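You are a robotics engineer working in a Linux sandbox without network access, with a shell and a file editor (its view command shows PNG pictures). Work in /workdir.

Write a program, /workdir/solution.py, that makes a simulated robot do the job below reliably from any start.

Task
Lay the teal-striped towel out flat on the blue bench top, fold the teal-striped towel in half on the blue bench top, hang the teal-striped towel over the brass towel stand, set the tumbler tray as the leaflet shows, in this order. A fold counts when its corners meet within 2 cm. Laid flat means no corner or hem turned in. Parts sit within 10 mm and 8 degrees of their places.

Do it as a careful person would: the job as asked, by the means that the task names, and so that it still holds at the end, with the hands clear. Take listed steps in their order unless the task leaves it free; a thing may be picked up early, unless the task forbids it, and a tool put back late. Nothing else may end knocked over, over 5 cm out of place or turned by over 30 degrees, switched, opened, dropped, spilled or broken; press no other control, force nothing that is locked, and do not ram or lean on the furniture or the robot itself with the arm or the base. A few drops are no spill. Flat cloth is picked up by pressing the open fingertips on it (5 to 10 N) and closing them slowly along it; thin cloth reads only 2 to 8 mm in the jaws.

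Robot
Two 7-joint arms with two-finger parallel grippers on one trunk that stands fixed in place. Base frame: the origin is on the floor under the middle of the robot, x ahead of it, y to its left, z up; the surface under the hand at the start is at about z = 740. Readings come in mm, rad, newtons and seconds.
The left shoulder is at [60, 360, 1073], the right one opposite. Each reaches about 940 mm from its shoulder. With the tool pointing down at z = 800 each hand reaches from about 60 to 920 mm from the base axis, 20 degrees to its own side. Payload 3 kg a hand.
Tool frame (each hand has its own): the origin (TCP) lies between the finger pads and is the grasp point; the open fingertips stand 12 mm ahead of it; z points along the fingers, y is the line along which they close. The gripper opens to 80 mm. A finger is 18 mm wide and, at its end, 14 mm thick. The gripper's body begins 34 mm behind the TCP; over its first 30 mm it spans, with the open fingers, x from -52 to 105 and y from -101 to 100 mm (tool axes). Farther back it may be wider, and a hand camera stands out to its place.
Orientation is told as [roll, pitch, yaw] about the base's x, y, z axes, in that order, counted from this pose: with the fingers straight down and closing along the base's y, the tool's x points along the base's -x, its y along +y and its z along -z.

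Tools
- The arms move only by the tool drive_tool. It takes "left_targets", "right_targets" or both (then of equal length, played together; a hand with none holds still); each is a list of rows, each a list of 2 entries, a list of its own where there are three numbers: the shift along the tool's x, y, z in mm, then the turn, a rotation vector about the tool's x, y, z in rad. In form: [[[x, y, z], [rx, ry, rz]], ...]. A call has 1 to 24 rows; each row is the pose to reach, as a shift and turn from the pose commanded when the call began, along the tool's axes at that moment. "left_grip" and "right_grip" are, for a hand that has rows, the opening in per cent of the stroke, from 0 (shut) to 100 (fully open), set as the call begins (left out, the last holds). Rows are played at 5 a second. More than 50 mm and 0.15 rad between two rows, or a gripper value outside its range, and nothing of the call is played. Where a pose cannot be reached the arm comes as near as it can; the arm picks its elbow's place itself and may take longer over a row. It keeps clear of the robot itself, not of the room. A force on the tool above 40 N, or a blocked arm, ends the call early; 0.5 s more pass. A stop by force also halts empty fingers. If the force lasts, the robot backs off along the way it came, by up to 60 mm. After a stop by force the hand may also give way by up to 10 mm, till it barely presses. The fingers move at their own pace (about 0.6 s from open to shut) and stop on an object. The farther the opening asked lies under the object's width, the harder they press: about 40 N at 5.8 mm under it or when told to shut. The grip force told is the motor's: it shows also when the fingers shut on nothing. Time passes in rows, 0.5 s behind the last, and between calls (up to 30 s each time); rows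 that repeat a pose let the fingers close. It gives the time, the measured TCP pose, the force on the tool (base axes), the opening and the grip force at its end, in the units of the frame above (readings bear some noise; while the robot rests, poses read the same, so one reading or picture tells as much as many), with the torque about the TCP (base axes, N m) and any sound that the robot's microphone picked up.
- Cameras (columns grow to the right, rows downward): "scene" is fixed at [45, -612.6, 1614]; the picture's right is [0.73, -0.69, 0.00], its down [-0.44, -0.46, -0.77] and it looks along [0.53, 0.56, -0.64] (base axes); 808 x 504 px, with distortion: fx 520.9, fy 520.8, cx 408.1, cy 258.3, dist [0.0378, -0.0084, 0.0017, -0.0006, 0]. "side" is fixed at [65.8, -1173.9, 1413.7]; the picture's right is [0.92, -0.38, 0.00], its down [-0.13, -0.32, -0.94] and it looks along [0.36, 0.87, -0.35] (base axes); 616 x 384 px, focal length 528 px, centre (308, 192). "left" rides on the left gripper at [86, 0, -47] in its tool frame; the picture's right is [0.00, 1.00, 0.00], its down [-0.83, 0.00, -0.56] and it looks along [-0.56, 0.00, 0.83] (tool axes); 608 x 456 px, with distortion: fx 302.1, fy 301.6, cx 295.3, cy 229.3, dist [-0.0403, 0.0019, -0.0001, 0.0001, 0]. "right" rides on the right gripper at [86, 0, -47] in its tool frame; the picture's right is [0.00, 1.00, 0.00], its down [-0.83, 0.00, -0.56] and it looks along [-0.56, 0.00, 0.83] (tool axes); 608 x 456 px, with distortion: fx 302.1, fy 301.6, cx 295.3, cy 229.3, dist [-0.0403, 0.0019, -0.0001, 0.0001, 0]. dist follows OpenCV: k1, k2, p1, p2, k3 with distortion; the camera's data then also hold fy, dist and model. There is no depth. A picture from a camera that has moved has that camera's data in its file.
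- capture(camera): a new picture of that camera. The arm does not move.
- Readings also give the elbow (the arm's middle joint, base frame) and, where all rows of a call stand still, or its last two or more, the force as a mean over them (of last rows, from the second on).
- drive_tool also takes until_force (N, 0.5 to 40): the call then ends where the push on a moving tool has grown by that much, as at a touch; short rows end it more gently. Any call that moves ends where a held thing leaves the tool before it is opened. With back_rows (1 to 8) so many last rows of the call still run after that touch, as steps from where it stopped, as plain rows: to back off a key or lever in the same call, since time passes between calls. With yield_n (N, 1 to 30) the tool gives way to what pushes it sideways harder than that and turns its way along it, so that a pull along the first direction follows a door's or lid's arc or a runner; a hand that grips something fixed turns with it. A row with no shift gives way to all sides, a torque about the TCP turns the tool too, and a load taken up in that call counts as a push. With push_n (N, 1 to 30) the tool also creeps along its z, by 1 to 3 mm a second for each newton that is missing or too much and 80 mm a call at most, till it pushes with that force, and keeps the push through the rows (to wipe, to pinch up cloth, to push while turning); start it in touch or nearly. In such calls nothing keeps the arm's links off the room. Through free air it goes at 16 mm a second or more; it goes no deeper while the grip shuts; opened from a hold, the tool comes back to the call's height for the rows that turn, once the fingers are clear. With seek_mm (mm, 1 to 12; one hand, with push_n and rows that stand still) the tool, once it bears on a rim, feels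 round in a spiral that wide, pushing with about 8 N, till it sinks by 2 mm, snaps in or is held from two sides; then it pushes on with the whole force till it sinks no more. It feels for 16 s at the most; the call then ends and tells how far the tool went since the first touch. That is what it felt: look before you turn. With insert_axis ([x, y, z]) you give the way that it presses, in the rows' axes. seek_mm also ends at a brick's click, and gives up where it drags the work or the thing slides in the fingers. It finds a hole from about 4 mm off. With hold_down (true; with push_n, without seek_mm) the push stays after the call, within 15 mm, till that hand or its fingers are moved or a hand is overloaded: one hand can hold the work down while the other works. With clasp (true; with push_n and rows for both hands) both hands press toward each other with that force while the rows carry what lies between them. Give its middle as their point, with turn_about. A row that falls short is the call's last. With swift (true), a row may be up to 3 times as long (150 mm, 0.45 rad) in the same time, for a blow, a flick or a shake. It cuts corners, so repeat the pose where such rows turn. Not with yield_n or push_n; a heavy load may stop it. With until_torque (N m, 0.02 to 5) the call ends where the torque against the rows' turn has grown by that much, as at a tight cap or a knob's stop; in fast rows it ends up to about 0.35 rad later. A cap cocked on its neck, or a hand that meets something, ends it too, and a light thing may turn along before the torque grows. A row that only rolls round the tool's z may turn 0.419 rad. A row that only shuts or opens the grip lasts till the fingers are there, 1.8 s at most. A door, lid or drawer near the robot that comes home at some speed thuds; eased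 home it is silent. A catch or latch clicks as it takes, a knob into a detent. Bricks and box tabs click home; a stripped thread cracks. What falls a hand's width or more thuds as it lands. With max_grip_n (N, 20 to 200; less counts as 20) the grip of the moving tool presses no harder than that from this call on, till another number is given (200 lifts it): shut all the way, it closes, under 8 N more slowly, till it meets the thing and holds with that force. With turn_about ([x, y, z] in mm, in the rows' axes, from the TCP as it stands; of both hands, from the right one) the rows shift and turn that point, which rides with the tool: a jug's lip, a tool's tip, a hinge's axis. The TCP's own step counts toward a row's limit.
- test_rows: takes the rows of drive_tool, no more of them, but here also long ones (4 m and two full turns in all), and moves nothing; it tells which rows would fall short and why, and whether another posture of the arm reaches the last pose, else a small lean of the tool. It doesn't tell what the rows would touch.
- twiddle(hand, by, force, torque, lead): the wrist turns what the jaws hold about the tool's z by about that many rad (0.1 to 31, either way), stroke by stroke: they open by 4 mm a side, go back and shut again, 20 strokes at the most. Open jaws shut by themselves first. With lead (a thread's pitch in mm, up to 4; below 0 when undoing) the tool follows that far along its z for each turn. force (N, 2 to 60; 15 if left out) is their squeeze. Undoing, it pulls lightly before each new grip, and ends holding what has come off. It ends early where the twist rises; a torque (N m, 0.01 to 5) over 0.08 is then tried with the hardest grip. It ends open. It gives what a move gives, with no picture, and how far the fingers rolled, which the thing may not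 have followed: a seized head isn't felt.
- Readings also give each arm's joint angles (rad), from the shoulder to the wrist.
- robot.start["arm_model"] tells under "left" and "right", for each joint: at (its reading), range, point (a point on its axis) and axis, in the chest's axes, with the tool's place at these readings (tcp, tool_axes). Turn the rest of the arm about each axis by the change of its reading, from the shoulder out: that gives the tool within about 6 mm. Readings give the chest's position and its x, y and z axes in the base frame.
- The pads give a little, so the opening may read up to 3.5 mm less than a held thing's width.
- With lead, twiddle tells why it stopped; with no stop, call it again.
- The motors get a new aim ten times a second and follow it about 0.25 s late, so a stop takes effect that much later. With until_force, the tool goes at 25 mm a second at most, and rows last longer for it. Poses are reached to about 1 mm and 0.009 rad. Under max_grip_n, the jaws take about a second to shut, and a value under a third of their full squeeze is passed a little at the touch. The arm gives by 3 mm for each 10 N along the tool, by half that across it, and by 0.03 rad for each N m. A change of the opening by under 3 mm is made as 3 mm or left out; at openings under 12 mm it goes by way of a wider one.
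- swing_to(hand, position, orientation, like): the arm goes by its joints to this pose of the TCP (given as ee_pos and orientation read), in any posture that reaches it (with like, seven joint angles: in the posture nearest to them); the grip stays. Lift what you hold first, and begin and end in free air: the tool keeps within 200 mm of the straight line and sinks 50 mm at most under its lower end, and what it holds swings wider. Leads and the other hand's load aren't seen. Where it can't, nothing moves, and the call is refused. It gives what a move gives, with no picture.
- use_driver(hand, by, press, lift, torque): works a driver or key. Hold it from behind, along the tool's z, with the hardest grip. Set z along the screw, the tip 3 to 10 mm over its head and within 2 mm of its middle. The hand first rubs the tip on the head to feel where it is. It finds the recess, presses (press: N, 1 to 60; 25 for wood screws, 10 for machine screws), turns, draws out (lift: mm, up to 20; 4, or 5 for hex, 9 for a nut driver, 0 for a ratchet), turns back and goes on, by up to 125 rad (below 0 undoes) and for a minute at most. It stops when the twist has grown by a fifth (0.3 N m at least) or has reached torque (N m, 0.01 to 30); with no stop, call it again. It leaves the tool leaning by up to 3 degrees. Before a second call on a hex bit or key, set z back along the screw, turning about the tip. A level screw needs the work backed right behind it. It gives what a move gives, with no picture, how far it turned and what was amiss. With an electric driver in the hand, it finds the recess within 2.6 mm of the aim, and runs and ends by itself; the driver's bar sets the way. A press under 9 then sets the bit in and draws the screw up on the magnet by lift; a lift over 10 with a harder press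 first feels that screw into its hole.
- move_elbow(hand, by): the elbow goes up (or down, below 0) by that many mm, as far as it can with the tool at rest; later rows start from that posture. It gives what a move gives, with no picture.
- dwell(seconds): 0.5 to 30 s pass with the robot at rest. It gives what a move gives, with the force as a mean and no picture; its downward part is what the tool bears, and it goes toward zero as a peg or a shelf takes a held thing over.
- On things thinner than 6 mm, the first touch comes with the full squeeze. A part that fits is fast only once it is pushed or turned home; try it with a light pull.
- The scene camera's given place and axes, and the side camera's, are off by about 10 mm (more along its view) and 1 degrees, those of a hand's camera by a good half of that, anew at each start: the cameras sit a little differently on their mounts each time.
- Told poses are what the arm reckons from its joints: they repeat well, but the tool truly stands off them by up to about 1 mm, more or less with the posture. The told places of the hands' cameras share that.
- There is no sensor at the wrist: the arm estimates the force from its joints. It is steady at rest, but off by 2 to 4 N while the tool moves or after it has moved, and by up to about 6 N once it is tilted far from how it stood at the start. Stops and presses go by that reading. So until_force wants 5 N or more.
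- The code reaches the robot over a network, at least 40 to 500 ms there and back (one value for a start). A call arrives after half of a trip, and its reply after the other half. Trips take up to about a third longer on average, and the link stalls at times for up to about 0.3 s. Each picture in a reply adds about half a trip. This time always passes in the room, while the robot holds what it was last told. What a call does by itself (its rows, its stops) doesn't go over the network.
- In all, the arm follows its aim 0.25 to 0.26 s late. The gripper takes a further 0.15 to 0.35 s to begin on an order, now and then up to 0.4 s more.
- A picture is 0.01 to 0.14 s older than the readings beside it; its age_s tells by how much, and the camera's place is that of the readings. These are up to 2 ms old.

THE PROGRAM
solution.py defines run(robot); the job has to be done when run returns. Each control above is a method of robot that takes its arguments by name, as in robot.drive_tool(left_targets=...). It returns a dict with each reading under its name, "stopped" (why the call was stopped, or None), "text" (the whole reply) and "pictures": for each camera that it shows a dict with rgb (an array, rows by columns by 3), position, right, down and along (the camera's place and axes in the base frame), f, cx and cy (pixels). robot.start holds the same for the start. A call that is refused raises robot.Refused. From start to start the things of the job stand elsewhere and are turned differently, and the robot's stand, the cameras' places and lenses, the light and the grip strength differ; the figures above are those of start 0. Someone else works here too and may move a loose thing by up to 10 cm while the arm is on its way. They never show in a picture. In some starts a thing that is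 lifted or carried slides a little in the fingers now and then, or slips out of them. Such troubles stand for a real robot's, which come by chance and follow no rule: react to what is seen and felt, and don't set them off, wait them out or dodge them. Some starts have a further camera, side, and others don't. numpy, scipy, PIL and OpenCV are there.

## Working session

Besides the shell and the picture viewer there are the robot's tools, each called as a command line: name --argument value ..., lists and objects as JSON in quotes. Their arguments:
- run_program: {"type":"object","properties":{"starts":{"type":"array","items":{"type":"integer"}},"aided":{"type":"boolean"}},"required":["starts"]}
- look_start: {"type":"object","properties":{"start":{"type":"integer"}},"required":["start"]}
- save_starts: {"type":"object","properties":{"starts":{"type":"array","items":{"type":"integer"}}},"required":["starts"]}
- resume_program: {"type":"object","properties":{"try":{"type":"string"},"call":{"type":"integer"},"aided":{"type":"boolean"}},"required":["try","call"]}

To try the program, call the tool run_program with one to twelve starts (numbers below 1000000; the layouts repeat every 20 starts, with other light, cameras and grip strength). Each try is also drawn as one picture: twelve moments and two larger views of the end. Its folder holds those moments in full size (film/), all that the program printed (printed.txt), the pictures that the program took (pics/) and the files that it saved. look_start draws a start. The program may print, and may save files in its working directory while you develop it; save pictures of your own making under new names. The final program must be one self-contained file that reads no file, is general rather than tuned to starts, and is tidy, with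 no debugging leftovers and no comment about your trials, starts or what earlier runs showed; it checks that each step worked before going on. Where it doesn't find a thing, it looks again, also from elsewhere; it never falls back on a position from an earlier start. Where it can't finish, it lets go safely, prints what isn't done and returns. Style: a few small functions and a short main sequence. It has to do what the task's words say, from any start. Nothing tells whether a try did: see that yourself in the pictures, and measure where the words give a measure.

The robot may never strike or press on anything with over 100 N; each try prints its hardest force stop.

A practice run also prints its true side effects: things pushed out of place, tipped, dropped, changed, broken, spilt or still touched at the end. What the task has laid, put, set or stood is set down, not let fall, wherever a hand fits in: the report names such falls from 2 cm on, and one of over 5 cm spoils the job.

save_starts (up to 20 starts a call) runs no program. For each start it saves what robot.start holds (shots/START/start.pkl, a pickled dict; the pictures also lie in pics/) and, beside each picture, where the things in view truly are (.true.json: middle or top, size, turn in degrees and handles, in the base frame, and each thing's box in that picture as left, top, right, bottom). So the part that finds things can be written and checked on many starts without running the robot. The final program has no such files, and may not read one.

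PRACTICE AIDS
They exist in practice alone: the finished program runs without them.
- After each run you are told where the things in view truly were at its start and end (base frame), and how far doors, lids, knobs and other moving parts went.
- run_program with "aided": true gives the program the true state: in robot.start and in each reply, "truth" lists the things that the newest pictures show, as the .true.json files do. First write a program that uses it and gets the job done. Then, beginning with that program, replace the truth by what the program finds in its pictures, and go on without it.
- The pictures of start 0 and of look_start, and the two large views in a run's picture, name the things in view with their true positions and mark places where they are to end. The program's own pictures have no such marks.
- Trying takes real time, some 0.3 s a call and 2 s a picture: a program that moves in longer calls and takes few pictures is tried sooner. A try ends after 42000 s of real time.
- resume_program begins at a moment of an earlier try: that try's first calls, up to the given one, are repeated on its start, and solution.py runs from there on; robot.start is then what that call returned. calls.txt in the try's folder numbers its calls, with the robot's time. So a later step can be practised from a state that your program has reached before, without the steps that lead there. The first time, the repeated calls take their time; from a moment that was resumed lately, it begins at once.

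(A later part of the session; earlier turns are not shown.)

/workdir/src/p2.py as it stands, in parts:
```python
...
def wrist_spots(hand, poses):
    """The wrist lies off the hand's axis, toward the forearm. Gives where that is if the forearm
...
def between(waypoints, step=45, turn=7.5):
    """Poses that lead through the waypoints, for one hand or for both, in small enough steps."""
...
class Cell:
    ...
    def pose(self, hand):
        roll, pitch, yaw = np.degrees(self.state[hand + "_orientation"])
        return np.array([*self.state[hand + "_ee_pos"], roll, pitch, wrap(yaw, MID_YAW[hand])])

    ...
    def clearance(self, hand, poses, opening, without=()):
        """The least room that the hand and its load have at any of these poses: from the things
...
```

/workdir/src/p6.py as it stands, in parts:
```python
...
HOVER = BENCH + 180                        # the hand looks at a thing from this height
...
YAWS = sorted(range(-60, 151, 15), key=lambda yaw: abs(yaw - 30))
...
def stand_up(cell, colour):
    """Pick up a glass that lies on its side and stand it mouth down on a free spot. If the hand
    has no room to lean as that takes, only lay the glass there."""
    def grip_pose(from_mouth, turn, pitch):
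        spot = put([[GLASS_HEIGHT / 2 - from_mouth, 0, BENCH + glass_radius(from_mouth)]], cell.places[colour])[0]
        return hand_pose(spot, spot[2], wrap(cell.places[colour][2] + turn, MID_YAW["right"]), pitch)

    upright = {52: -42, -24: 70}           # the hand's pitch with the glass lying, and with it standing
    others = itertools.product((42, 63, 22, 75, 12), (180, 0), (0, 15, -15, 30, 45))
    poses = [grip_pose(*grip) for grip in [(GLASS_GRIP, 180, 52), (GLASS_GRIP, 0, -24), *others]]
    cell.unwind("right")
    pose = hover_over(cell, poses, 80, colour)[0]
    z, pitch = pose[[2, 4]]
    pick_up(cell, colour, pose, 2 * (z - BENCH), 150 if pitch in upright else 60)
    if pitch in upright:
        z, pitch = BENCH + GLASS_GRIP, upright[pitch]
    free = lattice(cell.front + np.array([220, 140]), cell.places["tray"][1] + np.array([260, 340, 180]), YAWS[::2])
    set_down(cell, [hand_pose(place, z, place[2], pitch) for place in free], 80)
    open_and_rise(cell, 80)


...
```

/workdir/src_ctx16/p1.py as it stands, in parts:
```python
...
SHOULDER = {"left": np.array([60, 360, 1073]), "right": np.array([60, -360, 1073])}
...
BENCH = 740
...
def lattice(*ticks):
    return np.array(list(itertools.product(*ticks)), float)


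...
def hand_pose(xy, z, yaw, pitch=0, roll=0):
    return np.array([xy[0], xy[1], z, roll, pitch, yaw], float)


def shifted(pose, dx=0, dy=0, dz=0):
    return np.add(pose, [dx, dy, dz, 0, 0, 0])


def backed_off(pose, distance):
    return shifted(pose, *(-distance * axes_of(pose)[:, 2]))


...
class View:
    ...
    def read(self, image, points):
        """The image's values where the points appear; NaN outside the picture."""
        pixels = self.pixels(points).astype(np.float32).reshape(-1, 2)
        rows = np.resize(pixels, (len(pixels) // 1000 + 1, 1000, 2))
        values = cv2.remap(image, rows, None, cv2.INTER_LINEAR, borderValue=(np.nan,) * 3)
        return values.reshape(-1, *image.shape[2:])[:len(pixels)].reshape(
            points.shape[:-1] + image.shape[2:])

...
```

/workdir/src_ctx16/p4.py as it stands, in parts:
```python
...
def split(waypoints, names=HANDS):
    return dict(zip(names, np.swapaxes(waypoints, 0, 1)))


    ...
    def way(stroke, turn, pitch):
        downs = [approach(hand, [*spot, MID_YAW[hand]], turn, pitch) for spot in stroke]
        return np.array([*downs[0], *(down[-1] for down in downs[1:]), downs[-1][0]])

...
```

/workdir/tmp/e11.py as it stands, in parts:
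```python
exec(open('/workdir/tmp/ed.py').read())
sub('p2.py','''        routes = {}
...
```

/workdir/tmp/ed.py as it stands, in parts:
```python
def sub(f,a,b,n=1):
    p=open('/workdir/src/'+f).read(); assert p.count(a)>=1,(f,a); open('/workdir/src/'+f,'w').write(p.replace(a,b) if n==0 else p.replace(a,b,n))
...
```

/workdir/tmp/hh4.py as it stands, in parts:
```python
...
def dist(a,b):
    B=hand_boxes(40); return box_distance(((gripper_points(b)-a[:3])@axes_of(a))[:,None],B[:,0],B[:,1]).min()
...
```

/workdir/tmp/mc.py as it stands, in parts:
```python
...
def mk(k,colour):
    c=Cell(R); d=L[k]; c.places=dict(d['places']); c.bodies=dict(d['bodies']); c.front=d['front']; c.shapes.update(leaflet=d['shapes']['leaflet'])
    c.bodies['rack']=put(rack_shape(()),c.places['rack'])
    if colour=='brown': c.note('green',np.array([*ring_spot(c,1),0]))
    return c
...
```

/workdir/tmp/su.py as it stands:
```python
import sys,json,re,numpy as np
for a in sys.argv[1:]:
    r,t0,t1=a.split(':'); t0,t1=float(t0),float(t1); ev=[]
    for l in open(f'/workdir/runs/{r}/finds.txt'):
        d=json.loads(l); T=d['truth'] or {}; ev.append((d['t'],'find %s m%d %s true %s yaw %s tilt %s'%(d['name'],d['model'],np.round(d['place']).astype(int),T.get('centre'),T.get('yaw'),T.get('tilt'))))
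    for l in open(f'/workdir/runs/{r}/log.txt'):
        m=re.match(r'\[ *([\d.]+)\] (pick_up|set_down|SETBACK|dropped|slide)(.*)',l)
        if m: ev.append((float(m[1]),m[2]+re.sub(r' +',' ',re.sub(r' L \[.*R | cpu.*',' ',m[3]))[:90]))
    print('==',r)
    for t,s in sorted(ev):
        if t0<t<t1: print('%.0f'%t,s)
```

```bash
cd /workdir && python3 tmp/su.py 147_start1572:0:3000 147_start1576:0:3000 | cut -c1-150 | head -220
```

```text
== 147_start1572
61 pick_up mat [ 559. -141. 920. -0. 0. -24.] 5.3 
69 set_down [ 406. -314. 800. 43. 0. 30.] 5.3 
92 pick_up mat [ 542. -182. 920. 0. 0. -24.] 5.3 
100 set_down [ 415. -221. 799. 43. -0. 30.] 5.3 
113 find green m1 [ 587 -268   61] true None yaw None tilt None
124 pick_up green [ 587. -265. 852. 0. 15. 30.] 51.0 
133 dropped green
143 find green m0 [ 557 -262   10] true None yaw None tilt None
164 pick_up green [ 524. -268. 824. -0. 30. 190.] 48.6 
176 set_down [536. 2. 764. 0. 30. 30.] 48.6 
191 find green m0 [515 -17 209] true None yaw None tilt None
211 pick_up green [533. -8. 915. -0. -24. 209.] 49.7 
223 set_down [536. 2. 808. 0. 70. 90.] 49.7 
233 find green m1 [532   0  61] true None yaw None tilt None
244 pick_up green [532. 2. 853. 0. 15. 30.] 50.4 
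254 dropped green
278 find green m0 [ 627 -356   35] true None yaw None tilt None
302 pick_up green [ 610. -367. 915. 0. 52. 215.] 51.6 
317 set_down [537. 2. 792. 0. -42. 45.] 51.5 
326 find green m1 [539   5  59] true None yaw None tilt None
337 pick_up green [538. 8. 854. 0. 15. 30.] 51.1 
348 dropped green
372 SETBACK the green was not found glass_step>find>find
397 find green m0 [ 565 -211  236] true None yaw None tilt None
414 pick_up green [ 548. -236. 829. 0. -15. 56.] 57.5 
422 set_down [536. 1. 772. -0. -15. 30.] 57.3 
437 find green m0 [554  31 216] true None yaw None tilt None
455 pick_up green [554. 30. 827. 0. 0. 36.] 53.2 
460 set_down [536. 0. 766. -0. -0. 30.] 53.2 
471 find green m0 [535   2 210] true None yaw None tilt None
487 pick_up green [535. 1. 826. 0. 0. 30.] 53.3 
492 set_down [536. 1. 766. -0. -0. 30.] 53.3 
503 find green m0 [536   2 208] true None yaw None tilt None
520 pick_up green [536. 1. 827. -0. -0. 28.] 53.2 
525 set_down [537. 1. 766. -0. -0. 30.] 53.2 
540 find green m0 [533  13 213] true None yaw None tilt None
558 pick_up green [532. 13. 826. -0. -0. 34.] 53.3 
563 set_down [536. 2. 767. 0. 0. 30.] 53.3 
579 find green m0 [530  12 210] true None yaw None tilt None
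596 pick_up green [529. 12. 827. 0. 0. 30.] 53.4 
601 set_down [536. 1. 766. -0. -0. 30.] 53.3 
611 find green m0 [536   2 209] true None yaw None tilt None
628 pick_up green [536. 2. 826. 0. 0. 29.] 53.3 
633 set_down [536. 0. 766. -0. 0. 30.] 53.3 
649 find green m0 [532  11 211] true None yaw None tilt None
666 pick_up green [531. 11. 827. 0. 0. 31.] 53.4 
671 set_down [536. 0. 766. 0. -0. 30.] 53.4 
680 find green m0 [536   2 207] true None yaw None tilt None
698 pick_up green [535. 1. 827. -0. -0. 27.] 53.6 
702 set_down [535. 1. 766. -0. 0. 30.] 53.6 
712 find brown m1 [ 687 -387  129] true None yaw None tilt None
723 pick_up brown [ 683. -386. 853. 0. 15. 75.] 49.9 
738 dropped brown
760 find brown m1 [ 680 -383  333] true None yaw None tilt None
772 pick_up brown [ 684. -386. 852. 0. 15. 75.] 49.9 
782 dropped brown
800 find brown m0 [ 621 -344  307] true None yaw None tilt None
818 pick_up brown [ 607. -328. 915. 0. -24. -53.] 49.7 
831 set_down [536. 82. 808. -0. 70. 105.] 49.7 
834 SETBACK an arm did not reach its pose glass_step>stand_up>open_and_rise>move
851 find brown m1 [532  84 342] true None yaw None tilt None
863 pick_up brown [534. 77. 852. 1. 15. 45.] 50.8 
878 dropped brown
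897 find brown m1 [ 704 -364   -1] true None yaw None tilt None
909 pick_up brown [ 707. -361. 854. -0. 15. -60.] 49.9 
916 set_down [ 400. -305. 814. 0. 15. 30.] 49.9 
925 find brown m2 [ 401 -301  294] true [403.0, -303.0, 795.0] yaw -176.0 tilt 180
936 find green m0 [538   2 212] true [536.0, 2.0, 766.0] yaw 102.0 tilt 86
953 pick_up green [537. 2. 827. -0. 0. 32.] 53.2 
958 set_down [536. 1. 766. 0. 0. 30.] 53.2 
968 find green m0 [536   0 210] true [534.0, 0.0, 766.0] yaw 100.0 tilt 86
986 pick_up green [536. -0. 826. 0. -0. 30.] 53.2 
991 set_down [536. 2. 767. -0. 0. 30.] 53.2 
1000 find green m0 [530  13 211] true [528.0, 12.0, 766.0] yaw 100.0 tilt 86
1018 pick_up green [529. 13. 826. -0. 0. 31.] 53.0 
1022 set_down [536. 2. 766. -0. -0. 30.] 53.0 
1032 find green m0 [536   1 209] true [534.0, 1.0, 766.0] yaw 99.0 tilt 86
1051 pick_up green [536. 0. 827. 0. -0. 29.] 53.0 
1056 set_down [536. 2. 766. -0. 0. 30.] 53.0 
1065 find green m0 [536   2 210] true [534.0, 1.0, 766.0] yaw 100.0 tilt 86
1082 pick_up green [536. 1. 826. 0. 0. 30.] 53.0 
1087 set_down [536. 1. 767. 0. 0. 30.] 53.0 
1098 find green m0 [530  12 210] true [529.0, 12.0, 766.0] yaw 100.0 tilt 86
1116 pick_up green [530. 12. 827. -0. -0. 30.] 53.3 
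1121 set_down [536. 2. 766. -0. -0. 30.] 53.3 
1130 find green m0 [537   2 211] true [535.0, 2.0, 766.0] yaw 101.0 tilt 86
1148 pick_up green [537. 2. 827. 0. 0. 32.] 53.2 
1153 set_down [536. 1. 766. -0. 0. 30.] 53.2 
1163 find green m0 [537   1 210] true [535.0, 1.0, 766.0] yaw 101.0 tilt 86
1181 pick_up green [536. 1. 827. 0. 0. 31.] 53.2 
1186 set_down [536. 2. 766. -0. 0. 30.] 53.2 
1196 find green m0 [537   1 210] true [535.0, 1.0, 766.0] yaw 100.0 tilt 86
1215 pick_up green [536. 1. 827. 0. 0. 30.] 53.2 
1220 set_down [536. 2. 766. 0. 0. 30.] 53.2 
1230 find green m0 [536   2 211] true [534.0, 2.0, 766.0] yaw 101.0 tilt 86
1248 pick_up green [536. 0. 826. 0. -0. 31.] 53.3 
1253 set_down [536. 2. 766. -0. 0. 30.] 53.2 
== 147_start1576
79 pick_up mat [ 601. -173. 920. 0. 0. -20.] 5.1 
88 set_down [ 372. -421. 800. 43. -0. 30.] 5.1 
122 pick_up mat [ 587. -215. 920. 0. -0. -20.] 5.1 
132 set_down [ 399. -331. 800. 43. 0. 30.] 5.1 
150 find green m1 [ 630 -309   -1] true None yaw None tilt None
164 pick_up green [ 631. -308. 853. -0. 15. 30.] 50.9 
176 dropped green
203 find green m0 [ 638 -365  152] true [638.0, -366.0, 766.0] yaw -125.0 tilt 86
225 pick_up green [ 666. -380. 823. -0. 30. -28.] 48.8 
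236 set_down [ 485. -106. 765. 0. 30. 60.] 48.8 
254 find green m0 [ 470 -132  241] true [471.0, -135.0, 766.0] yaw -36.0 tilt 86
275 pick_up green [ 482. -114. 915. 0. 52. 61.] 50.7 
286 set_down [ 486. -106. 806. 0. -42. 30.] 50.7 
298 find green m1 [ 484 -107   61] true [487.0, -105.0, 783.0] yaw -6.0 tilt 180
312 pick_up green [ 484. -105. 853. -0. 15. 30.] 50.7 
325 dropped green
356 find green m0 [ 565 -262  300] true [564.0, -260.0, 766.0] yaw 49.0 tilt 86
379 pick_up green [ 580. -289. 828. -0. 0. 120.] 58.1 
390 set_down [ 486. -106. 769. -0. -0. 30.] 58.1 
407 find green m0 [514 -87 208] true [516.0, -90.0, 766.0] yaw -41.0 tilt 86
427 pick_up green [514. -88. 826. -0. -15. 28.] 53.6 
433 set_down [ 487. -107. 766. -0. -15. 30.] 53.6 
445 find green m1 [ 478 -112   62] true [488.0, -107.0, 766.0] yaw -41.0 tilt 86
460 SETBACK the fingers missed the green glass_step>pick_up
479 find green m0 [ 487 -104  209] true [488.0, -106.0, 766.0] yaw -41.0 tilt 86
501 pick_up green [ 487. -104. 827. 0. -0. 29.] 53.4 
508 set_down [ 486. -107. 766. 0. -0. 30.] 53.4 
520 find green m0 [ 492 -116  209] true [493.0, -118.0, 766.0] yaw -54.0 tilt 86
540 pick_up green [ 490. -116. 827. 0. 0. 29.] 53.4 
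546 set_down [ 486. -106. 766. 0. 0. 30.] 53.4 
558 find green m0 [ 486 -103  208] true [487.0, -106.0, 766.0] yaw -55.0 tilt 86
579 pick_up green [ 485. -104. 826. 0. 0. 28.] 52.8 
586 set_down [ 486. -107. 766. -0. 0. 30.] 52.8 
598 find green m0 [ 490 -115  210] true [491.0, -118.0, 766.0] yaw -57.0 tilt 86
620 pick_up green [ 489. -117. 826. 0. 0. 30.] 52.8 
626 set_down [ 486. -106. 767. 0. 0. 30.] 52.8 
639 find green m0 [ 490 -112  209] true [491.0, -115.0, 766.0] yaw -59.0 tilt 86
660 pick_up green [ 488. -113. 827. 0. -0. 29.] 52.6 
666 set_down [ 487. -107. 766. 0. 0. 30.] 52.6 
679 find green m0 [ 484 -105  209] true [486.0, -108.0, 766.0] yaw -59.0 tilt 86
699 pick_up green [ 484. -105. 827. 0. -0. 29.] 53.4 
706 set_down [ 487. -107. 766. -0. -0. 30.] 53.4 
717 find green m0 [ 485 -101  208] true [486.0, -104.0, 766.0] yaw -58.0 tilt 86
739 pick_up green [ 484. -102. 826. 0. 0. 28.] 53.0 
745 set_down [ 486. -107. 767. 0. -0. 30.] 53.0 
757 find brown m1 [ 586 -427   81] true [587.0, -424.0, 783.0] yaw -98.0 tilt 180
773 pick_up brown [ 584. -423. 853. -0. 15. 30.] 49.8 
785 dropped brown
802 find brown m0 [ 537 -403  230] true [536.0, -404.0, 766.0] yaw -34.0 tilt 86
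823 pick_up brown [ 549. -388. 915. 0. 52. 50.] 50.9 
833 set_down [ 487. -186. 804. 0. -42. 45.] 50.9 
844 find brown m1 [ 486 -189  128] true [487.0, -186.0, 783.0] yaw -97.0 tilt 180
862 pick_up brown [ 486. -184. 853. -0. 15. -30.] 50.9 
878 dropped brown
901 find brown m0 [ 562 -408  223] true [563.0, -411.0, 766.0] yaw -47.0 tilt 86
926 pick_up brown [ 577. -395. 915. 0. -24. 223.] 49.6 
945 set_down [486. -27. 805. 0. 70. 45.] 49.6 
948 SETBACK an arm did not reach its pose glass_step>stand_up>open_and_rise>move
967 find brown m1 [483 -24 290] true [486.0, -27.0, 783.0] yaw 148.0 tilt 180
984 pick_up brown [484. -27. 853. 0. 15. 45.] 49.8 
1000 dropped brown
1013 find brown m0 [ 536 -441   48] true [539.0, -441.0, 766.0] yaw 139.0 tilt 86
1033 pick_up brown [ 522. -457. 915. -0. -24. 48.] 50.2 
1044 set_down [486. -26. 805. 0. 70. 45.] 50.2 
1047 SETBACK an arm did not reach its pose glass_step>stand_up>open_and_rise>move
1065 find brown m1 [482 -29  51] true [485.0, -27.0, 783.0] yaw 133.0 tilt 180
1080 pick_up brown [483. -28. 852. -0. 15. 45.] 50.9 
1092 set_down [ 366. -411. 816. 0. 15. 30.] 50.9 
1106 find brown m2 [ 366 -413   96] true [368.0, -410.0, 795.0] yaw 118.0 tilt 180
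1123 find green m0 [ 488 -106  209] true [487.0, -109.0, 766.0] yaw -58.0 tilt 86
1145 pick_up green [ 488. -106. 827. -0. 0. 29.] 53.0 
1152 set_down [ 486. -106. 766. 0. -0. 30.] 53.0 
1169 find green m0 [ 480 -108  209] true [485.0, -108.0, 766.0] yaw -57.0 tilt 86
1190 pick_up green [ 480. -108. 827. 0. 0. 30.] 54.0 
1197 set_down [ 486. -106. 767. 0. 0. 30.] 54.0 
1214 find green m0 [ 485 -105  210] true [491.0, -104.0, 766.0] yaw -57.0 tilt 86
1234 pick_up green [ 484. -106. 827. 0. -0. 30.] 54.0 
1241 set_down [ 486. -107. 766. -0. 0. 30.] 54.0 
1262 find green m0 [ 492 -100  210] true [491.0, -104.0, 766.0] yaw -57.0 tilt 86
1283 pick_up green [ 491. -100. 827. -0. 0. 30.] 52.6 
1290 set_down [ 486. -107. 766. -0. -0. 30.] 52.6 
1304 find green m0 [ 482 -111  208] true [486.0, -111.0, 766.0] yaw -59.0 tilt 86
1324 pick_up green [ 481. -112. 826. -0. -0. 28.] 53.8 
1331 set_down [ 486. -105. 766. 0. 0. 30.] 53.8 
1349 find green m0 [490 -99 211] true [490.0, -103.0, 766.0] yaw -56.0 tilt 86
1370 pick_up green [ 490. -100. 827. -0. 0. 31.] 52.6 
1376 set_down [ 486. -106. 767. -0. 0. 30.] 52.6 
1391 find green m0 [ 488 -107  209] true [487.0, -110.0, 766.0] yaw -58.0 tilt 86
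1413 pick_up green [ 488. -107. 826. 0. -0. 29.] 53.0 
1419 set_down [ 486. -106. 767. 0. 0. 30.] 53.0 
1441 find green m0 [ 486 -104  211] true [484.0, -108.0, 766.0] yaw -56.0 tilt 86
1462 pick_up green [ 485. -105. 826. 0. 0. 31.] 52.8 
1469 set_down [ 486. -106. 767. 0. 0. 30.] 52.8 
1486 find green m0 [ 480 -106  209] true [484.0, -106.0, 766.0] yaw -57.0 tilt 86
1500 SETBACK dev time limit persist>glass_step>stand_up>pick_up>move
```

```bash
cd /workdir && cat tmp/mc.py && cat tmp/arm.py
```

```text
exec(open('/workdir/tmp/rv.py').read())
from multiprocessing import Pool
L={}
for f in sorted(glob.glob('/workdir/runs/1[0-4]*/survey.pkl')): L[int(re.findall(r'start(\d+)',f)[0])%20]=pickle.load(open(f,'rb'))
class R: start={'left_ee_pos':[420,450,1120],'left_orientation':[0,0,-.5],'right_ee_pos':[420,-450,1120],'right_orientation':[0,0,.5],'right_width':80}
def mk(k,colour):
    c=Cell(R); d=L[k]; c.places=dict(d['places']); c.bodies=dict(d['bodies']); c.front=d['front']; c.shapes.update(leaflet=d['shapes']['leaflet'])
    c.bodies['rack']=put(rack_shape(()),c.places['rack'])
    if colour=='brown': c.note('green',np.array([*ring_spot(c,1),0]))
    return c
def sample(c,colour,rng):
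    p=c.places[colour][:2].copy(); yaw=rng.uniform(0,360); goal=p+rng.normal(0,50,2)
    def free(q):
        ax=put(rod([-20,0,767],[20,0,767],5),[*q,yaw]); return cdist(ax,c.obstacles([colour])).min()>30
    if not free(p): return sample(c,colour,rng)
    for q in rod(p,goal,30):
        if not free(q): break
        p=q
    return np.array([*p,yaw])
def grips(place,pitches):
    for fm,turn,pitch in [(GLASS_GRIP,180,52),(GLASS_GRIP,0,-24),*itertools.product((42,63,22,75,12),(180,0),pitches)]:
        spot=put([[GLASS_HEIGHT/2-fm,0,BENCH+glass_radius(fm)]],place)[0]
        yield hand_pose(spot,spot[2],wrap(place[2]+turn,65),pitch)
def one(a):
    k,colour,seed=a; c=mk(k,colour); place=sample(c,colour,np.random.default_rng(seed))
    rooms=[(c.clearance('right',between([shifted(p,dz=HOVER-p[2]),p],25),80,[colour]),p[5]) for p in grips(place,(0,15,-15,30,45))]
    return k,colour,place,max(r for r,y in rooms),max(r for r,y in rooms if abs(y-65)<150)
if __name__=='__main__':
    res=Pool(8).map(one,[(k,col,k*100+i) for k in L for col in('green','brown') for i in range(15)])
    pickle.dump(res,open('/workdir/tmp/mc.pkl','wb'))
    for col in('green','brown'):
        r=np.array([x[3:] for x in res if x[1]==col]); print(col,len(r),'no room',(r<3).mean(0),'tight',(r<10).mean(0),(r<-5).mean(0))
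        print((r<3).sum(0),(r<10).sum(0))
    for x in res:
        if x[4]<3: print(*x)
exec(open('/workdir/tmp/rv.py').read())
AM=pickle.load(open('/workdir/shots/1/start.pkl','rb'))['arm_model']
def fk(h,q):
    m=AM[h]; P=np.array(m['point']+[m['tcp']]); A=np.array(m['axis'])
    for i in range(7):
        R=Rotation.from_rotvec(A[i]/np.linalg.norm(A[i])*(q[i]-m['at'][i])).as_matrix()
        P[i+1:]=(P[i+1:]-P[i])@R.T+P[i]; A[i+1:]=A[i+1:]@R.T
    return P+[0,0,1073],A
def rows(pattern='109_*'):
    for f in sorted(glob.glob(f'/workdir/runs/{pattern}/joints.txt')):
        run=f.split('/')[-2]; last={}
        for l in open(f):
            d=json.loads(l)
            for h in HANDS:
                q,p,o,e=d[h]
                if h in last and np.abs(np.subtract(q,last[h])).max()<0.01: continue
                last[h]=q
                yield run,d['t'],d['where'],h,q,np.r_[p,np.degrees(o)]
def old(h,pose):
    axes=axes_of(pose); flange=pose[:3]-207*axes[:,2]
    inward=np.cross(axes[:,2],np.cross(SHOULDER[h]-flange,axes[:,2]))
    return flange+88*inward/np.linalg.norm(inward)
def nrm(v): return v/np.linalg.norm(v)
def new(h,pose,n=3):
    z=axes_of(pose)[:,2]; flange=pose[:3]-207*z; aim=SHOULDER[h]
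    for _ in range(n+1):
        wrist=flange+88*nrm(np.cross(z,np.cross(aim-flange,z)))
        d=SHOULDER[h]-wrist; L=np.linalg.norm(d); d=d/L
        a=np.arccos(np.clip((L*L+393**2-327**2)/(2*L*393),-1,1))+np.radians(12.1)
        up=nrm(np.cross(d,np.cross([0,0,1],d)))
        aim=wrist+384*(np.cos(a)*d+np.sin(a)*up)
    return wrist,aim
def wrists(h,pose,swivels=(-25,0,25)):
    z=axes_of(pose)[:,2]; flange=pose[:3]-207*z; out=[]
    for s in swivels:
        wrist=flange
        for _ in range(4):
            d=SHOULDER[h]-wrist; L=np.linalg.norm(d); d=d/L
            a=np.arccos(np.clip((L*L+393**2-327**2)/(2*L*393),-1,1))+np.radians(12.1)
            up=Rotation.from_rotvec(d*np.radians(s)).apply(nrm(np.cross(d,np.cross([0,0,1],d))))
            f=(np.cos(a)*d+np.sin(a)*up)
            inward=nrm(np.cross(z,np.cross(wrist+384*f-flange,z)))
            wrist=flange+88*inward
        out.append((wrist,f,-SIDE[h]*np.cross(z,inward)))
    return out
def true_wrist(h,q):
    P,A=fk(h,q); return P[4],A[4]*SIDE[h],-SIDE[h]*A[5]
def room(pts,w,f,b):
    balls=[(w,60),(w+75*b,60),(w+75*b+80*f,50),(w+40*b+160*f,60),(w+240*f,60)]
    return np.array([np.linalg.norm(pts-c,axis=1).min()-r for c,r in balls])
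```

```bash
cd /workdir && cat tmp/rv.py | head -20; cat > tmp/relay.py <<'E'
import sys; sys.argv=['x']
src=open('/workdir/tmp/mc.py').read().split("if __name__")[0]
exec(src)
np.set_printoptions(precision=0,suppress=True,linewidth=220)
Y=list(range(-30,166,15))
print('yaws',Y)
for dx,dy in ((220,260),(140,260),(140,180),(100,220)):
  for pitch in (52,-24,-42,70):
    rooms=[];dist=[]
    for k in sorted(L):
        c=mk(k,'green'); xy=[c.front+dx,c.places['tray'][1]+dy]
        z=BENCH+25 if pitch in (52,-24) else BENCH+63
        P=[hand_pose(xy,z,y,pitch) for y in Y]
        ways=[[shifted(p,dz=HOVER-p[2]),p] if pitch in (52,-24) else [shifted(p,dz=45),p,backed_off(p,40),shifted(backed_off(p,40),dz=40)] for p in P]
        rooms.append([c.clearance('right',between(w,25),80,['green']) for w in ways])
        dist.append([cdist([SHOULDER['right']],wrist_spots('right',np.array(w))[0]).max() for w in ways])
    rooms=np.array(rooms);dist=np.array(dist)
    print(dx,dy,'pitch %3d'%pitch,'room ok',(rooms>10).sum(0),' reach ok',(dist<690).sum(0),' both',((rooms>10)&(dist<690)).sum(0))
for k in sorted(L): c=mk(k,'green'); print(k,c.front,c.places['tray'],c.places['stand'],c.places['leaflet'],c.places['rack'])
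E
python3 tmp/relay.py
```

```text
# offline views of run pictures
import pickle,time,glob,json,sys
exec(''.join(open(f).read() for f in sorted(glob.glob('/workdir/src/p[1-9].py'))))
np.set_printoptions(precision=1,suppress=True,linewidth=200)
sys.path.insert(0,'/workdir'); from lib0 import pic
NOM=np.array([[0,1,0],[-0.829,0,-0.559],[-0.559,0,0.829]]).T
def pose_of(p):
    R=np.column_stack([p[k] for k in('right','down','along')])@NOM.T
    return np.r_[p['position']-R@CAMERA,Rotation.from_matrix(R@np.diag([-1,1,-1])).as_euler('xyz',degrees=True)]
def st(run): return pickle.load(open(f'/workdir/runs/{run}/survey.pkl','rb'))
def view(run,n,opening=80,base=None):
    f=glob.glob(f'/workdir/runs/{run}/pics/{n:03d}_*t.png')[0]; h=f[:-4].split('_')[-1]; d=st(base or run); p=pic(f)
    return View(p,d['mounts'][h]).classify(d['tints'][h],pose_of(p),opening)
def ortho(v,c,hx=200,hy=300,res=1.0,z=CLOTH,name=None):
    xs=c[0]+np.arange(hx,-hx,-res); ys=c[1]+np.arange(hy,-hy,-res)
    P=lattice(xs,ys,[z]).reshape(len(xs),len(ys),3)
    im=np.nan_to_num(v.read(v.rgb.astype('f4') if name is None else v.maps[name]*255,P)).astype('u1')
    im=np.ascontiguousarray(im[...,::-1]) if name is None else cv2.cvtColor(im,cv2.COLOR_GRAY2BGR)
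    def to(xy): return (int(round((ys[0]-xy[1])/res)),int(round((xs[0]-xy[0])/res)))
    return im,to
yaws [-30, -15, 0, 15, 30, 45, 60, 75, 90, 105, 120, 135, 150, 165]
220 260 pitch  52 room ok [ 9  7  9 10 13 14 16 17 19 19 19 19 18 18]  reach ok [18 17 15 12 11 11 11 16 17 18 20 20 20 20]  both [ 7  4  4  4  5  6  8 13 16 17 19 19 18 18]
220 260 pitch -24 room ok [19 19 18 18 17 15 14 13 11 11 12 13 13 14]  reach ok [20 20 20 20 20 20 20 20 20 20 20 20 20 20]  both [19 19 18 18 17 15 14 13 11 11 12 13 13 14]
220 260 pitch -42 room ok [18 18 18 16 16 17 18 17 15 11 12 13 15 15]  reach ok [20 20 20 20 20 20 20 20 20 20 20 20 19 18]  both [18 18 18 16 16 17 18 17 15 11 12 13 14 13]
220 260 pitch  70 room ok [ 1  0  0  1  5 11 18 19 18 18 19 19 18 18]  reach ok [15 11  9  6  5  6  7  8 10 17 18 20 20 20]  both [ 1  0  0  0  1  2  6  8  9 16 17 19 18 18]
140 260 pitch  52 room ok [12 12 16 16 17 19 19 19 19 19 18 18 18 16]  reach ok [20 19 18 17 17 17 17 17 18 20 20 20 20 20]  both [12 11 14 13 14 16 16 16 17 19 18 18 18 16]
140 260 pitch -24 room ok [18 16 16 16 16 16 16 16 18 19 18 18 18 19]  reach ok [20 20 20 20 20 20 20 20 20 20 20 20 20 20]  both [18 16 16 16 16 16 16 16 18 19 18 18 18 19]
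140 260 pitch -42 room ok [18 16 15 15 15 15 15 15 17 19 17 18 18 17]  reach ok [20 20 20 20 20 20 20 20 20 20 20 20 20 20]  both [18 16 15 15 15 15 15 15 17 19 17 18 18 17]
140 260 pitch  70 room ok [10  9 12 12 15 19 19 18 19 18 19 18 18 16]  reach ok [19 17 15 11 10  8 10 11 17 18 20 20 20 20]  both [ 9  6  7  6  6  7  9 10 17 17 19 18 18 16]
140 180 pitch  52 room ok [ 0  2  6 10 11 11 15 19 19 18 18 16 15  5]  reach ok [20 20 19 19 18 18 19 20 20 20 20 20 20 20]  both [ 0  2  5  9  9  9 14 19 19 18 18 16 15  5]
140 180 pitch -24 room ok [16 15 15 15 10  1  0  0  0  2  5 12 13 13]  reach ok [20 20 20 20 20 20 20 20 20 20 20 20 20 20]  both [16 15 15 15 10  1  0  0  0  2  5 12 13 13]
140 180 pitch -42 room ok [15 13 12 12 10  1  0  0  0  2  6 14 13 13]  reach ok [20 20 20 20 20 20 20 20 20 20 20 20 20 20]  both [15 13 12 12 10  1  0  0  0  2  6 14 13 13]
140 180 pitch  70 room ok [ 3  3  4  7 10 11 16 19 19 19 18 18 16 14]  reach ok [19 18 16 15 14 14 17 17 18 20 20 20 20 20]  both [ 3  2  2  3  6  7 13 16 17 19 18 18 16 14]
100 220 pitch  52 room ok [ 0  1 13 17 18 19 19 19 19 18 18 16 16 14]  reach ok [20 20 20 20 19 19 19 20 20 20 20 20 20 20]  both [ 0  1 13 17 17 18 18 19 19 18 18 16 16 14]
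100 220 pitch -24 room ok [16 15 14 13 13 13 12  3  0  1 18 18 18 19]  reach ok [20 20 20 20 20 20 20 20 20 20 20 20 20 20]  both [16 15 14 13 13 13 12  3  0  1 18 18 18 19]
100 220 pitch -42 room ok [16 14 13 12 12 12 12 11 11 18 19 19 17 18]  reach ok [20 20 20 20 20 20 20 20 20 20 20 20 20 20]  both [16 14 13 12 12 12 12 11 11 18 19 19 17 18]
100 220 pitch  70 room ok [10 10 12 16 17 19 19 19 19 19 18 18 16 15]  reach ok [20 19 18 16 15 15 17 17 18 20 20 20 20 20]  both [10  9 10 12 12 14 16 16 17 19 18 18 16 15]
0 266 [ 406. -217.   98.] [512. 409.   1.] [658.  15.  -2.] [ 556. -201.   -5.]
1 366 [ 480. -162.   85.] [609. 410.  -1.] [ 799. -144.   -0.] [ 720. -203.   20.]
2 316 [ 426. -335.   80.] [559. 360.  -0.] [757. -18.   1.] [ 687. -341.   -1.]
3 466 [ 548. -313.   85.] [710. 408.  -0.] [927. -36.  -6.] [ 830. -220.  -19.]
4 318 [ 431. -276.   83.] [561. 457.   0.] [793. -56.   0.] [ 603. -229.   19.]
5 216 [ 320. -377.   85.] [458. 261.  -1.] [ 607. -167.    5.] [ 449. -353.   29.]
6 216 [ 331. -585.   69.] [459. 261.  -1.] [ 612. -103.  -14.] [ 398. -345.  -18.]
7 266 [ 391. -382.   99.] [507. 360.  -1.] [710. -55.  10.] [ 595. -274.   19.]
8 216 [ 333. -439.   74.] [455. 362.  -1.] [ 632. -167.   -6.] [ 529. -283.  -31.]
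9 216 [ 302. -294.   84.] [457. 458.  -1.] [614. -32.  -1.] [ 523. -102.  -27.]
10 214 [ 309. -568.  106.] [458. 262.  -1.] [ 672. -266.   -6.] [ 530. -371.    6.]
11 216 [ 305. -229.   88.] [463. 459.   2.] [ 650. -146.    9.] [ 485. -127.   22.]
12 316 [ 406. -257.   85.] [559. 458.   0.] [663. -76.   4.] [ 551. -161.  -23.]
13 366 [ 467. -296.   55.] [610. 410.  -0.] [802. -60. -12.] [ 626. -200.    1.]
14 364 [ 453. -318.  103.] [610. 409.  -0.] [784. -10.   7.] [ 674. -244.   22.]
15 316 [ 424. -277.  102.] [559. 360.  -0.] [ 715. -211.    0.] [ 623. -315.   -7.]
16 266 [ 381. -366.   73.] [509. 409.  -0.] [704.  26. -12.] [ 594. -194.  -19.]
17 316 [ 428. -152.   70.] [560. 458.   1.] [718.  47. -12.] [ 573. -201.   -2.]
18 268 [ 387. -281.   78.] [510. 411.  -1.] [685. -55. -18.] [ 552. -215.  -12.]
19 216 [ 344. -443.   95.] [456. 311.  -1.] [ 658. -312.   -6.] [ 484. -308.   -1.]
```

```bash
cd /workdir && python3 - <<'E'
exec(open('/workdir/tmp/ed.py').read())
sub('p6.py','''    free = lattice(cell.front + np.array([220, 140]), cell.places["tray"][1] + np.array([260, 340, 180]), YAWS[::2])
''','''    yaws = [yaw for yaw in (105, 135, 75, 45, 15, -15) if abs(yaw - pose[5]) > 10]
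    free = lattice(cell.front + np.array([140, 220]), cell.places["tray"][1] + np.array([260, 340, 180]), yaws)
''')
sub('p6.py','''has no room to lean as that takes, only lay the glass there."""''','''has no room to lean as that takes, only lay the glass there, turned another way."""''')
E
./make.sh src/dev.py src/t_drop2.py
```

```text
1958 solution.py
```

run_program --starts '[1572,1576,1581,1583,1573,1571,1580,1569]' --aided true

```text
start 1572: the program ran to its end; ended at 860 s after 650 calls; force stops 0; side effects: set glass0 broken; picture: runs/148_start1572/film.png
truly, at the start (base frame, mm): 
truly, at the end (base frame, mm): teal-striped towel middle [520.0, 461.0, 880.0], its own corners [[411.0, 496.0, 828.0], [591.0, 378.0, 747.0], [493.0, 446.0, 968.0], [475.0, 516.0, 743.0]], 15% lying open; blue bench top top [665.0, 70.0, 740.0], turned -90.0 degrees; tumbler tray middle [406.0, -258.0, 744.0], turned -95.0 degrees; round mat middle [400.0, -306.0, 749.0], turned 115.0 degrees; round mat middle [410.0, -213.0, 749.0], turned 117.0 degrees; tooth glass middle [402.0, -304.0, 795.0], turned 33.0 degrees; coaster rack middle [553.0, -163.0, 757.0], turned -114.0 degrees
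[124.2] SETBACK the fingers missed the green glass_step>pick_up
[164.4] dropped green
[178.3] WRONG green 0 [ 495. -278.   12.] [483.0, -278.0, 770.0]
[214.1] WRONG green 1 [456.   2.  73.] [453.0, 13.0, 766.0]
[218.1] SETBACK the green glass has been moved glass_step
[228.2] WRONG green 0 [456.   1. 282.] [453.0, 13.0, 766.0]
[302.7] dropped green
[324.5] SETBACK the green was not found glass_step>find>find
[346.1] SETBACK the green was not found glass_step>find>find
[378.2] SETBACK the green was not found glass_step>find>find
[402.9] SETBACK the green was not found glass_step>find>find
[428.3] SETBACK the green was not found glass_step>find>find
[432.0] GAVE UP green
[463.8] dropped brown
[505.8] dropped brown
[549.3] dropped brown
[726.4] brown set
[746.1] SETBACK the green was not found glass_step>find>find
[773.6] SETBACK the green was not found glass_step>find>find
[806.6] SETBACK the green was not found glass_step>find>find
[831.1] SETBACK the green was not found glass_step>find>find
[856.2] SETBACK the green was not found glass_step>find>find
[859.8] GAVE UP green

start 1576: the program ran to its end; ended at 961 s after 557 calls; force stops 0; side effects: none; picture: runs/148_start1576/film.png
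truly, at the start (base frame, mm): 
truly, at the end (base frame, mm): teal-striped towel middle [468.0, 405.0, 883.0], its own corners [[455.0, 422.0, 788.0], [523.0, 321.0, 745.0], [467.0, 389.0, 954.0], [449.0, 457.0, 749.0]], 15% lying open; blue bench top top [615.0, 20.0, 740.0], turned -90.0 degrees; tumbler tray middle [382.0, -366.0, 744.0], turned -107.0 degrees; round mat middle [368.0, -413.0, 749.0], turned 117.0 degrees; tooth glass middle [794.0, -267.0, 766.0], turned -66.0 degrees; round mat middle [394.0, -324.0, 749.0], turned 113.0 degrees; tooth glass middle [368.0, -411.0, 795.0], turned -92.0 degrees
[167.1] SETBACK the fingers missed the green glass_step>pick_up
[221.1] dropped green
[275.0] dropped green
[306.7] SETBACK the green was not found glass_step>find>find
[340.9] SETBACK the green was not found glass_step>find>find
[375.4] SETBACK the green was not found glass_step>find>find
[415.2] SETBACK the green was not found glass_step>find>find
[449.5] SETBACK the green was not found glass_step>find>find
[455.3] GAVE UP green
[493.3] dropped brown
[581.4] dropped brown
[687.4] dropped brown
[793.9] brown set
[824.0] SETBACK the green was not found glass_step>find>find
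[875.9] SETBACK there is no room to take the green glass_step>stand_up>hover_over>go>choose
[903.3] SETBACK there is no room to take the green glass_step>stand_up>hover_over>go>choose
[924.0] WRONG green 1 [ 783. -265.   44.] [794.0, -267.0, 766.0]
[929.9] SETBACK there is no room to take the green glass_step>hover_over>go>choose
[945.9] WRONG green 0 [ 785. -266.  193.] [794.0, -267.0, 766.0]
[955.5] SETBACK there is no room to take the green glass_step>stand_up>hover_over>go>choose
[960.8] GAVE UP green

start 1581: the program ran to its end; ended at 582 s after 455 calls; force stops 1, the hardest at 40 N; side effects: none; picture: runs/148_start1581/film.png
truly, at the start (base frame, mm): 
truly, at the end (base frame, mm): teal-striped towel middle [603.0, 19.0, 760.0], its own corners [[493.0, -56.0, 759.0], [604.0, -32.0, 743.0], [700.0, 19.0, 748.0], [506.0, 174.0, 745.0]], 31% lying open; blue bench top top [715.0, 20.0, 740.0], turned -90.0 degrees; tumbler tray middle [479.0, -163.0, 744.0], turned 85.0 degrees; round mat middle [477.0, -211.0, 749.0], turned 116.0 degrees; tooth glass middle [779.0, -301.0, 766.0], turned -163.0 degrees; round mat middle [482.0, -119.0, 749.0], turned 115.0 degrees; tooth glass middle [504.0, 100.0, 787.0], turned 173.0 degrees
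[133.6] dropped green
[161.3] SETBACK there is no room to take the green glass_step>stand_up>hover_over>go>choose
[177.7] SETBACK there is no room to take the green glass_step>stand_up>hover_over>go>choose
[195.5] SETBACK there is no room to take the green glass_step>stand_up>hover_over>go>choose
[211.0] SETBACK there is no room to take the green glass_step>stand_up>hover_over>go>choose
[234.4] SETBACK there is no room to take the green glass_step>stand_up>hover_over>go>choose
[238.1] GAVE UP green
[248.4] SETBACK there is no room to take the brown glass_step>hover_over>go>choose
[264.6] SETBACK there is no room to take the brown glass_step>hover_over>go>choose
[300.6] SETBACK an arm did not reach its pose glass_step>set_down>move
[412.3] SETBACK there is no room to drop glass_step>set_down>go>choose
[461.2] SETBACK there is no room to drop glass_step>set_down>go>choose
[478.8] GAVE UP brown
[488.3] WRONG green 0 [ 778. -287.   94.] [779.0, -301.0, 766.0]
[495.2] SETBACK there is no room to take the green glass_step>stand_up>hover_over>go>choose
[505.6] WRONG green 0 [ 777. -287.   94.] [779.0, -301.0, 766.0]
[513.5] SETBACK there is no room to take the green glass_step>stand_up>hover_over>go>choose
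[530.2] WRONG green 0 [ 779. -291.   94.] [779.0, -301.0, 766.0]
[537.5] SETBACK there is no room to take the green glass_step>stand_up>hover_over>go>choose
[546.9] WRONG green 0 [ 779. -287.   95.] [779.0, -301.0, 766.0]
[553.8] SETBACK there is no room to take the green glass_step>stand_up>hover_over>go>choose
[578.1] SETBACK there is no room to take the green glass_step>stand_up>hover_over>go>choose
[581.8] GAVE UP green

start 1583: the program ran to its end; ended at 433 s after 407 calls; force stops 0; side effects: none; picture: runs/148_start1583/film.png
truly, at the start (base frame, mm): teal-striped towel middle [614.0, 87.0, 760.0], its own corners [[484.0, 23.0, 743.0], [598.0, 62.0, 743.0], [721.0, 75.0, 762.0], [536.0, 245.0, 744.0]], 33% lying open; blue bench top top [815.0, 20.0, 740.0], turned -90.0 degrees; tumbler tray middle [548.0, -314.0, 744.0], turned 85.0 degrees; round mat middle [838.0, -199.0, 784.0], turned -18.0 degrees; tooth glass middle [678.0, -288.0, 783.0], turned -87.0 degrees; round mat middle [824.0, -241.0, 784.0], turned -18.0 degrees; tooth glass middle [719.0, -385.0, 783.0], turned -122.0 degrees
truly, at the end (base frame, mm): teal-striped towel middle [678.0, 403.0, 856.0], its own corners [[586.0, 368.0, 755.0], [692.0, 330.0, 743.0], [523.0, 394.0, 857.0], [676.0, 450.0, 743.0]], 13% lying open; blue bench top top [815.0, 20.0, 740.0], turned -90.0 degrees; tumbler tray middle [548.0, -314.0, 744.0], turned 85.0 degrees; round mat middle [543.0, -360.0, 749.0], turned 118.0 degrees; tooth glass middle [553.0, -267.0, 795.0], turned 94.0 degrees; round mat middle [551.0, -269.0, 749.0], turned 116.0 degrees; tooth glass middle [719.0, -385.0, 783.0], turned -122.0 degrees; coaster rack middle [833.0, -220.0, 757.0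], turned -108.0 degrees
[135.4] dropped green
[161.9] SETBACK there is no room to take the green glass_step>stand_up>hover_over>go>choose
[178.6] SETBACK there is no room to take the green glass_step>stand_up>hover_over>go>choose
[199.8] SETBACK there is no room to take the green glass_step>stand_up>hover_over>go>choose
[215.9] SETBACK there is no room to take the green glass_step>stand_up>hover_over>go>choose
[230.9] SETBACK there is no room to take the green glass_step>stand_up>hover_over>go>choose
[234.3] GAVE UP green
[242.4] SETBACK there is no room to take the brown glass_step>hover_over>go>choose
[256.0] SETBACK there is no room to take the brown glass_step>hover_over>go>choose
[269.2] SETBACK there is no room to take the brown glass_step>hover_over>go>choose
[281.2] SETBACK there is no room to take the brown glass_step>hover_over>go>choose
[292.8] SETBACK there is no room to take the brown glass_step>hover_over>go>choose
[296.1] GAVE UP brown
[311.3] SETBACK there is no room to take the green glass_step>stand_up>hover_over>go>choose
[432.6] green set

start 1573: the program ran to its end; ended at 939 s after 625 calls; force stops 0; side effects: none; picture: runs/148_start1573/film.png
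truly, at the start (base frame, mm): 
truly, at the end (base frame, mm): teal-striped towel middle [557.0, 404.0, 862.0], its own corners [[596.0, 408.0, 767.0], [574.0, 351.0, 743.0], [426.0, 431.0, 875.0], [527.0, 452.0, 744.0]], 13% lying open; blue bench top top [715.0, 20.0, 740.0], turned -90.0 degrees; tumbler tray middle [467.0, -296.0, 744.0], turned -125.0 degrees; round mat middle [442.0, -336.0, 749.0], turned 117.0 degrees; tooth glass middle [497.0, -258.0, 795.0], turned -104.0 degrees; round mat middle [495.0, -258.0, 749.0], turned 116.0 degrees; tooth glass middle [444.0, -333.0, 795.0], turned 94.0 degrees; coaster rack middle [629.0, -201.0, 757.0], turned -89.0 degrees
[142.9] dropped green
[287.7] dropped green
[328.5] dropped green
[358.4] SETBACK there is no room to take the green glass_step>stand_up>hover_over>go>choose
[369.4] WRONG green 1 [ 763. -333.  143.] [766.0, -329.0, 766.0]
[374.8] SETBACK there is no room to take the green glass_step>hover_over>go>choose
[386.2] WRONG green 1 [ 759. -324.  271.] [766.0, -329.0, 766.0]
[391.2] SETBACK there is no room to take the green glass_step>hover_over>go>choose
[409.0] SETBACK there is no room to take the green glass_step>stand_up>hover_over>go>choose
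[427.9] SETBACK there is no room to take the green glass_step>stand_up>hover_over>go>choose
[432.2] GAVE UP green
[458.9] dropped brown
[585.7] dropped brown
[676.4] dropped brown
[807.0] brown set
[938.4] green set

start 1571: the program ran to its end; ended at 774 s after 523 calls; force stops 0; side effects: none; picture: runs/148_start1571/film.png
truly, at the start (base frame, mm): 
truly, at the end (base frame, mm): teal-striped towel middle [421.0, 419.0, 766.0], its own corners [[344.0, 464.0, 743.0], [397.0, 384.0, 742.0], [346.0, 478.0, 782.0], [403.0, 302.0, 743.0]], 19% lying open; blue bench top top [565.0, 70.0, 740.0], turned -90.0 degrees; tumbler tray middle [305.0, -231.0, 744.0], turned 88.0 degrees; round mat middle [303.0, -277.0, 749.0], turned 118.0 degrees; tooth glass middle [307.0, -183.0, 795.0], turned 118.0 degrees; round mat middle [307.0, -183.0, 749.0], turned 119.0 degrees; tooth glass middle [455.0, -400.0, 766.0], turned 125.0 degrees; coaster rack middle [487.0, -127.0, 757.0], turned -67.0 degrees
[127.9] dropped green
[152.1] SETBACK the green glass has been moved glass_step
[261.6] dropped green
[317.9] SETBACK the green glass has been moved glass_step
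[391.4] dropped green
[525.9] green set
[553.8] dropped brown
[601.8] SETBACK an arm did not reach its pose glass_step>stand_up>hover_over>go>move
[643.9] SETBACK an arm did not reach its pose glass_step>stand_up>hover_over>go>move
[686.9] SETBACK an arm did not reach its pose glass_step>stand_up>hover_over>go>move
[701.2] WRONG brown 1 [ 452. -400.   14.] [456.0, -403.0, 766.0]
[710.2] SETBACK the fingers missed the brown glass_step>pick_up
[750.3] SETBACK an arm did not reach its pose glass_step>stand_up>hover_over>go>move
[753.5] GAVE UP brown
[773.3] green set

start 1580: the program ran to its end; ended at 861 s after 627 calls; force stops 0; side effects: set glass0 broken; picture: runs/148_start1580/film.png
truly, at the start (base frame, mm): 
truly, at the end (base frame, mm): teal-striped towel middle [464.0, 403.0, 862.0], its own corners [[500.0, 396.0, 759.0], [445.0, 327.0, 743.0], [336.0, 428.0, 900.0], [437.0, 456.0, 755.0]], 13% lying open; blue bench top top [615.0, 20.0, 740.0], turned -90.0 degrees; tumbler tray middle [405.0, -219.0, 744.0], turned -82.0 degrees; round mat middle [409.0, -261.0, 751.0], turned -55.0 degrees; tooth glass middle [4567.0, -575.0, -59991.0], turned -131.0 degrees; round mat middle [399.0, -172.0, 749.0], turned 118.0 degrees; tooth glass middle [415.0, -264.0, 796.0], turned -125.0 degrees; coaster rack middle [560.0, -196.0, 757.0], turned -100.0 degrees
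[133.1] dropped green
[157.0] SETBACK the green was not found glass_step>find>find
[183.0] SETBACK the green was not found glass_step>find>find
[206.4] SETBACK the green was not found glass_step>find>find
[228.7] SETBACK the green was not found glass_step>find>find
[253.1] SETBACK the green was not found glass_step>find>find
[256.8] GAVE UP green
[284.6] dropped brown
[380.0] dropped brown
[405.1] SETBACK the brown was not found glass_step>find>find
[500.4] dropped brown
[525.1] WRONG brown 1 [ 752. -314.   66.] [761.0, -312.0, 766.0]
[538.8] SETBACK the fingers missed the brown glass_step>pick_up
[737.6] brown set
[758.4] SETBACK the green was not found glass_step>find>find
[781.1] SETBACK the green was not found glass_step>find>find
[805.3] SETBACK the green was not found glass_step>find>find
[831.0] SETBACK the green was not found glass_step>find>find
[856.7] SETBACK the green was not found glass_step>find>find
[860.6] GAVE UP green

start 1569: the program ran to its end; ended at 728 s after 472 calls; force stops 0; side effects: none; picture: runs/148_start1569/film.png
truly, at the start (base frame, mm): 
truly, at the end (base frame, mm): teal-striped towel middle [419.0, 458.0, 861.0], its own corners [[308.0, 437.0, 804.0], [494.0, 413.0, 744.0], [294.0, 461.0, 806.0], [380.0, 536.0, 744.0]], 13% lying open; blue bench top top [565.0, 70.0, 740.0], turned -90.0 degrees; tumbler tray middle [301.0, -295.0, 744.0], turned -96.0 degrees; round mat middle [297.0, -342.0, 749.0], turned 115.0 degrees; tooth glass middle [308.0, -246.0, 795.0], turned 98.0 degrees; round mat middle [304.0, -248.0, 749.0], turned -55.0 degrees; tooth glass middle [297.0, -342.0, 795.0], turned -93.0 degrees; coaster rack middle [524.0, -104.0, 757.0], turned -117.0 degrees
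[141.5] dropped green
[220.8] dropped green
[299.0] dropped green
[350.1] green set
[379.2] dropped brown
[503.8] dropped brown
[607.4] dropped brown
[709.8] brown set
[727.4] green set
```

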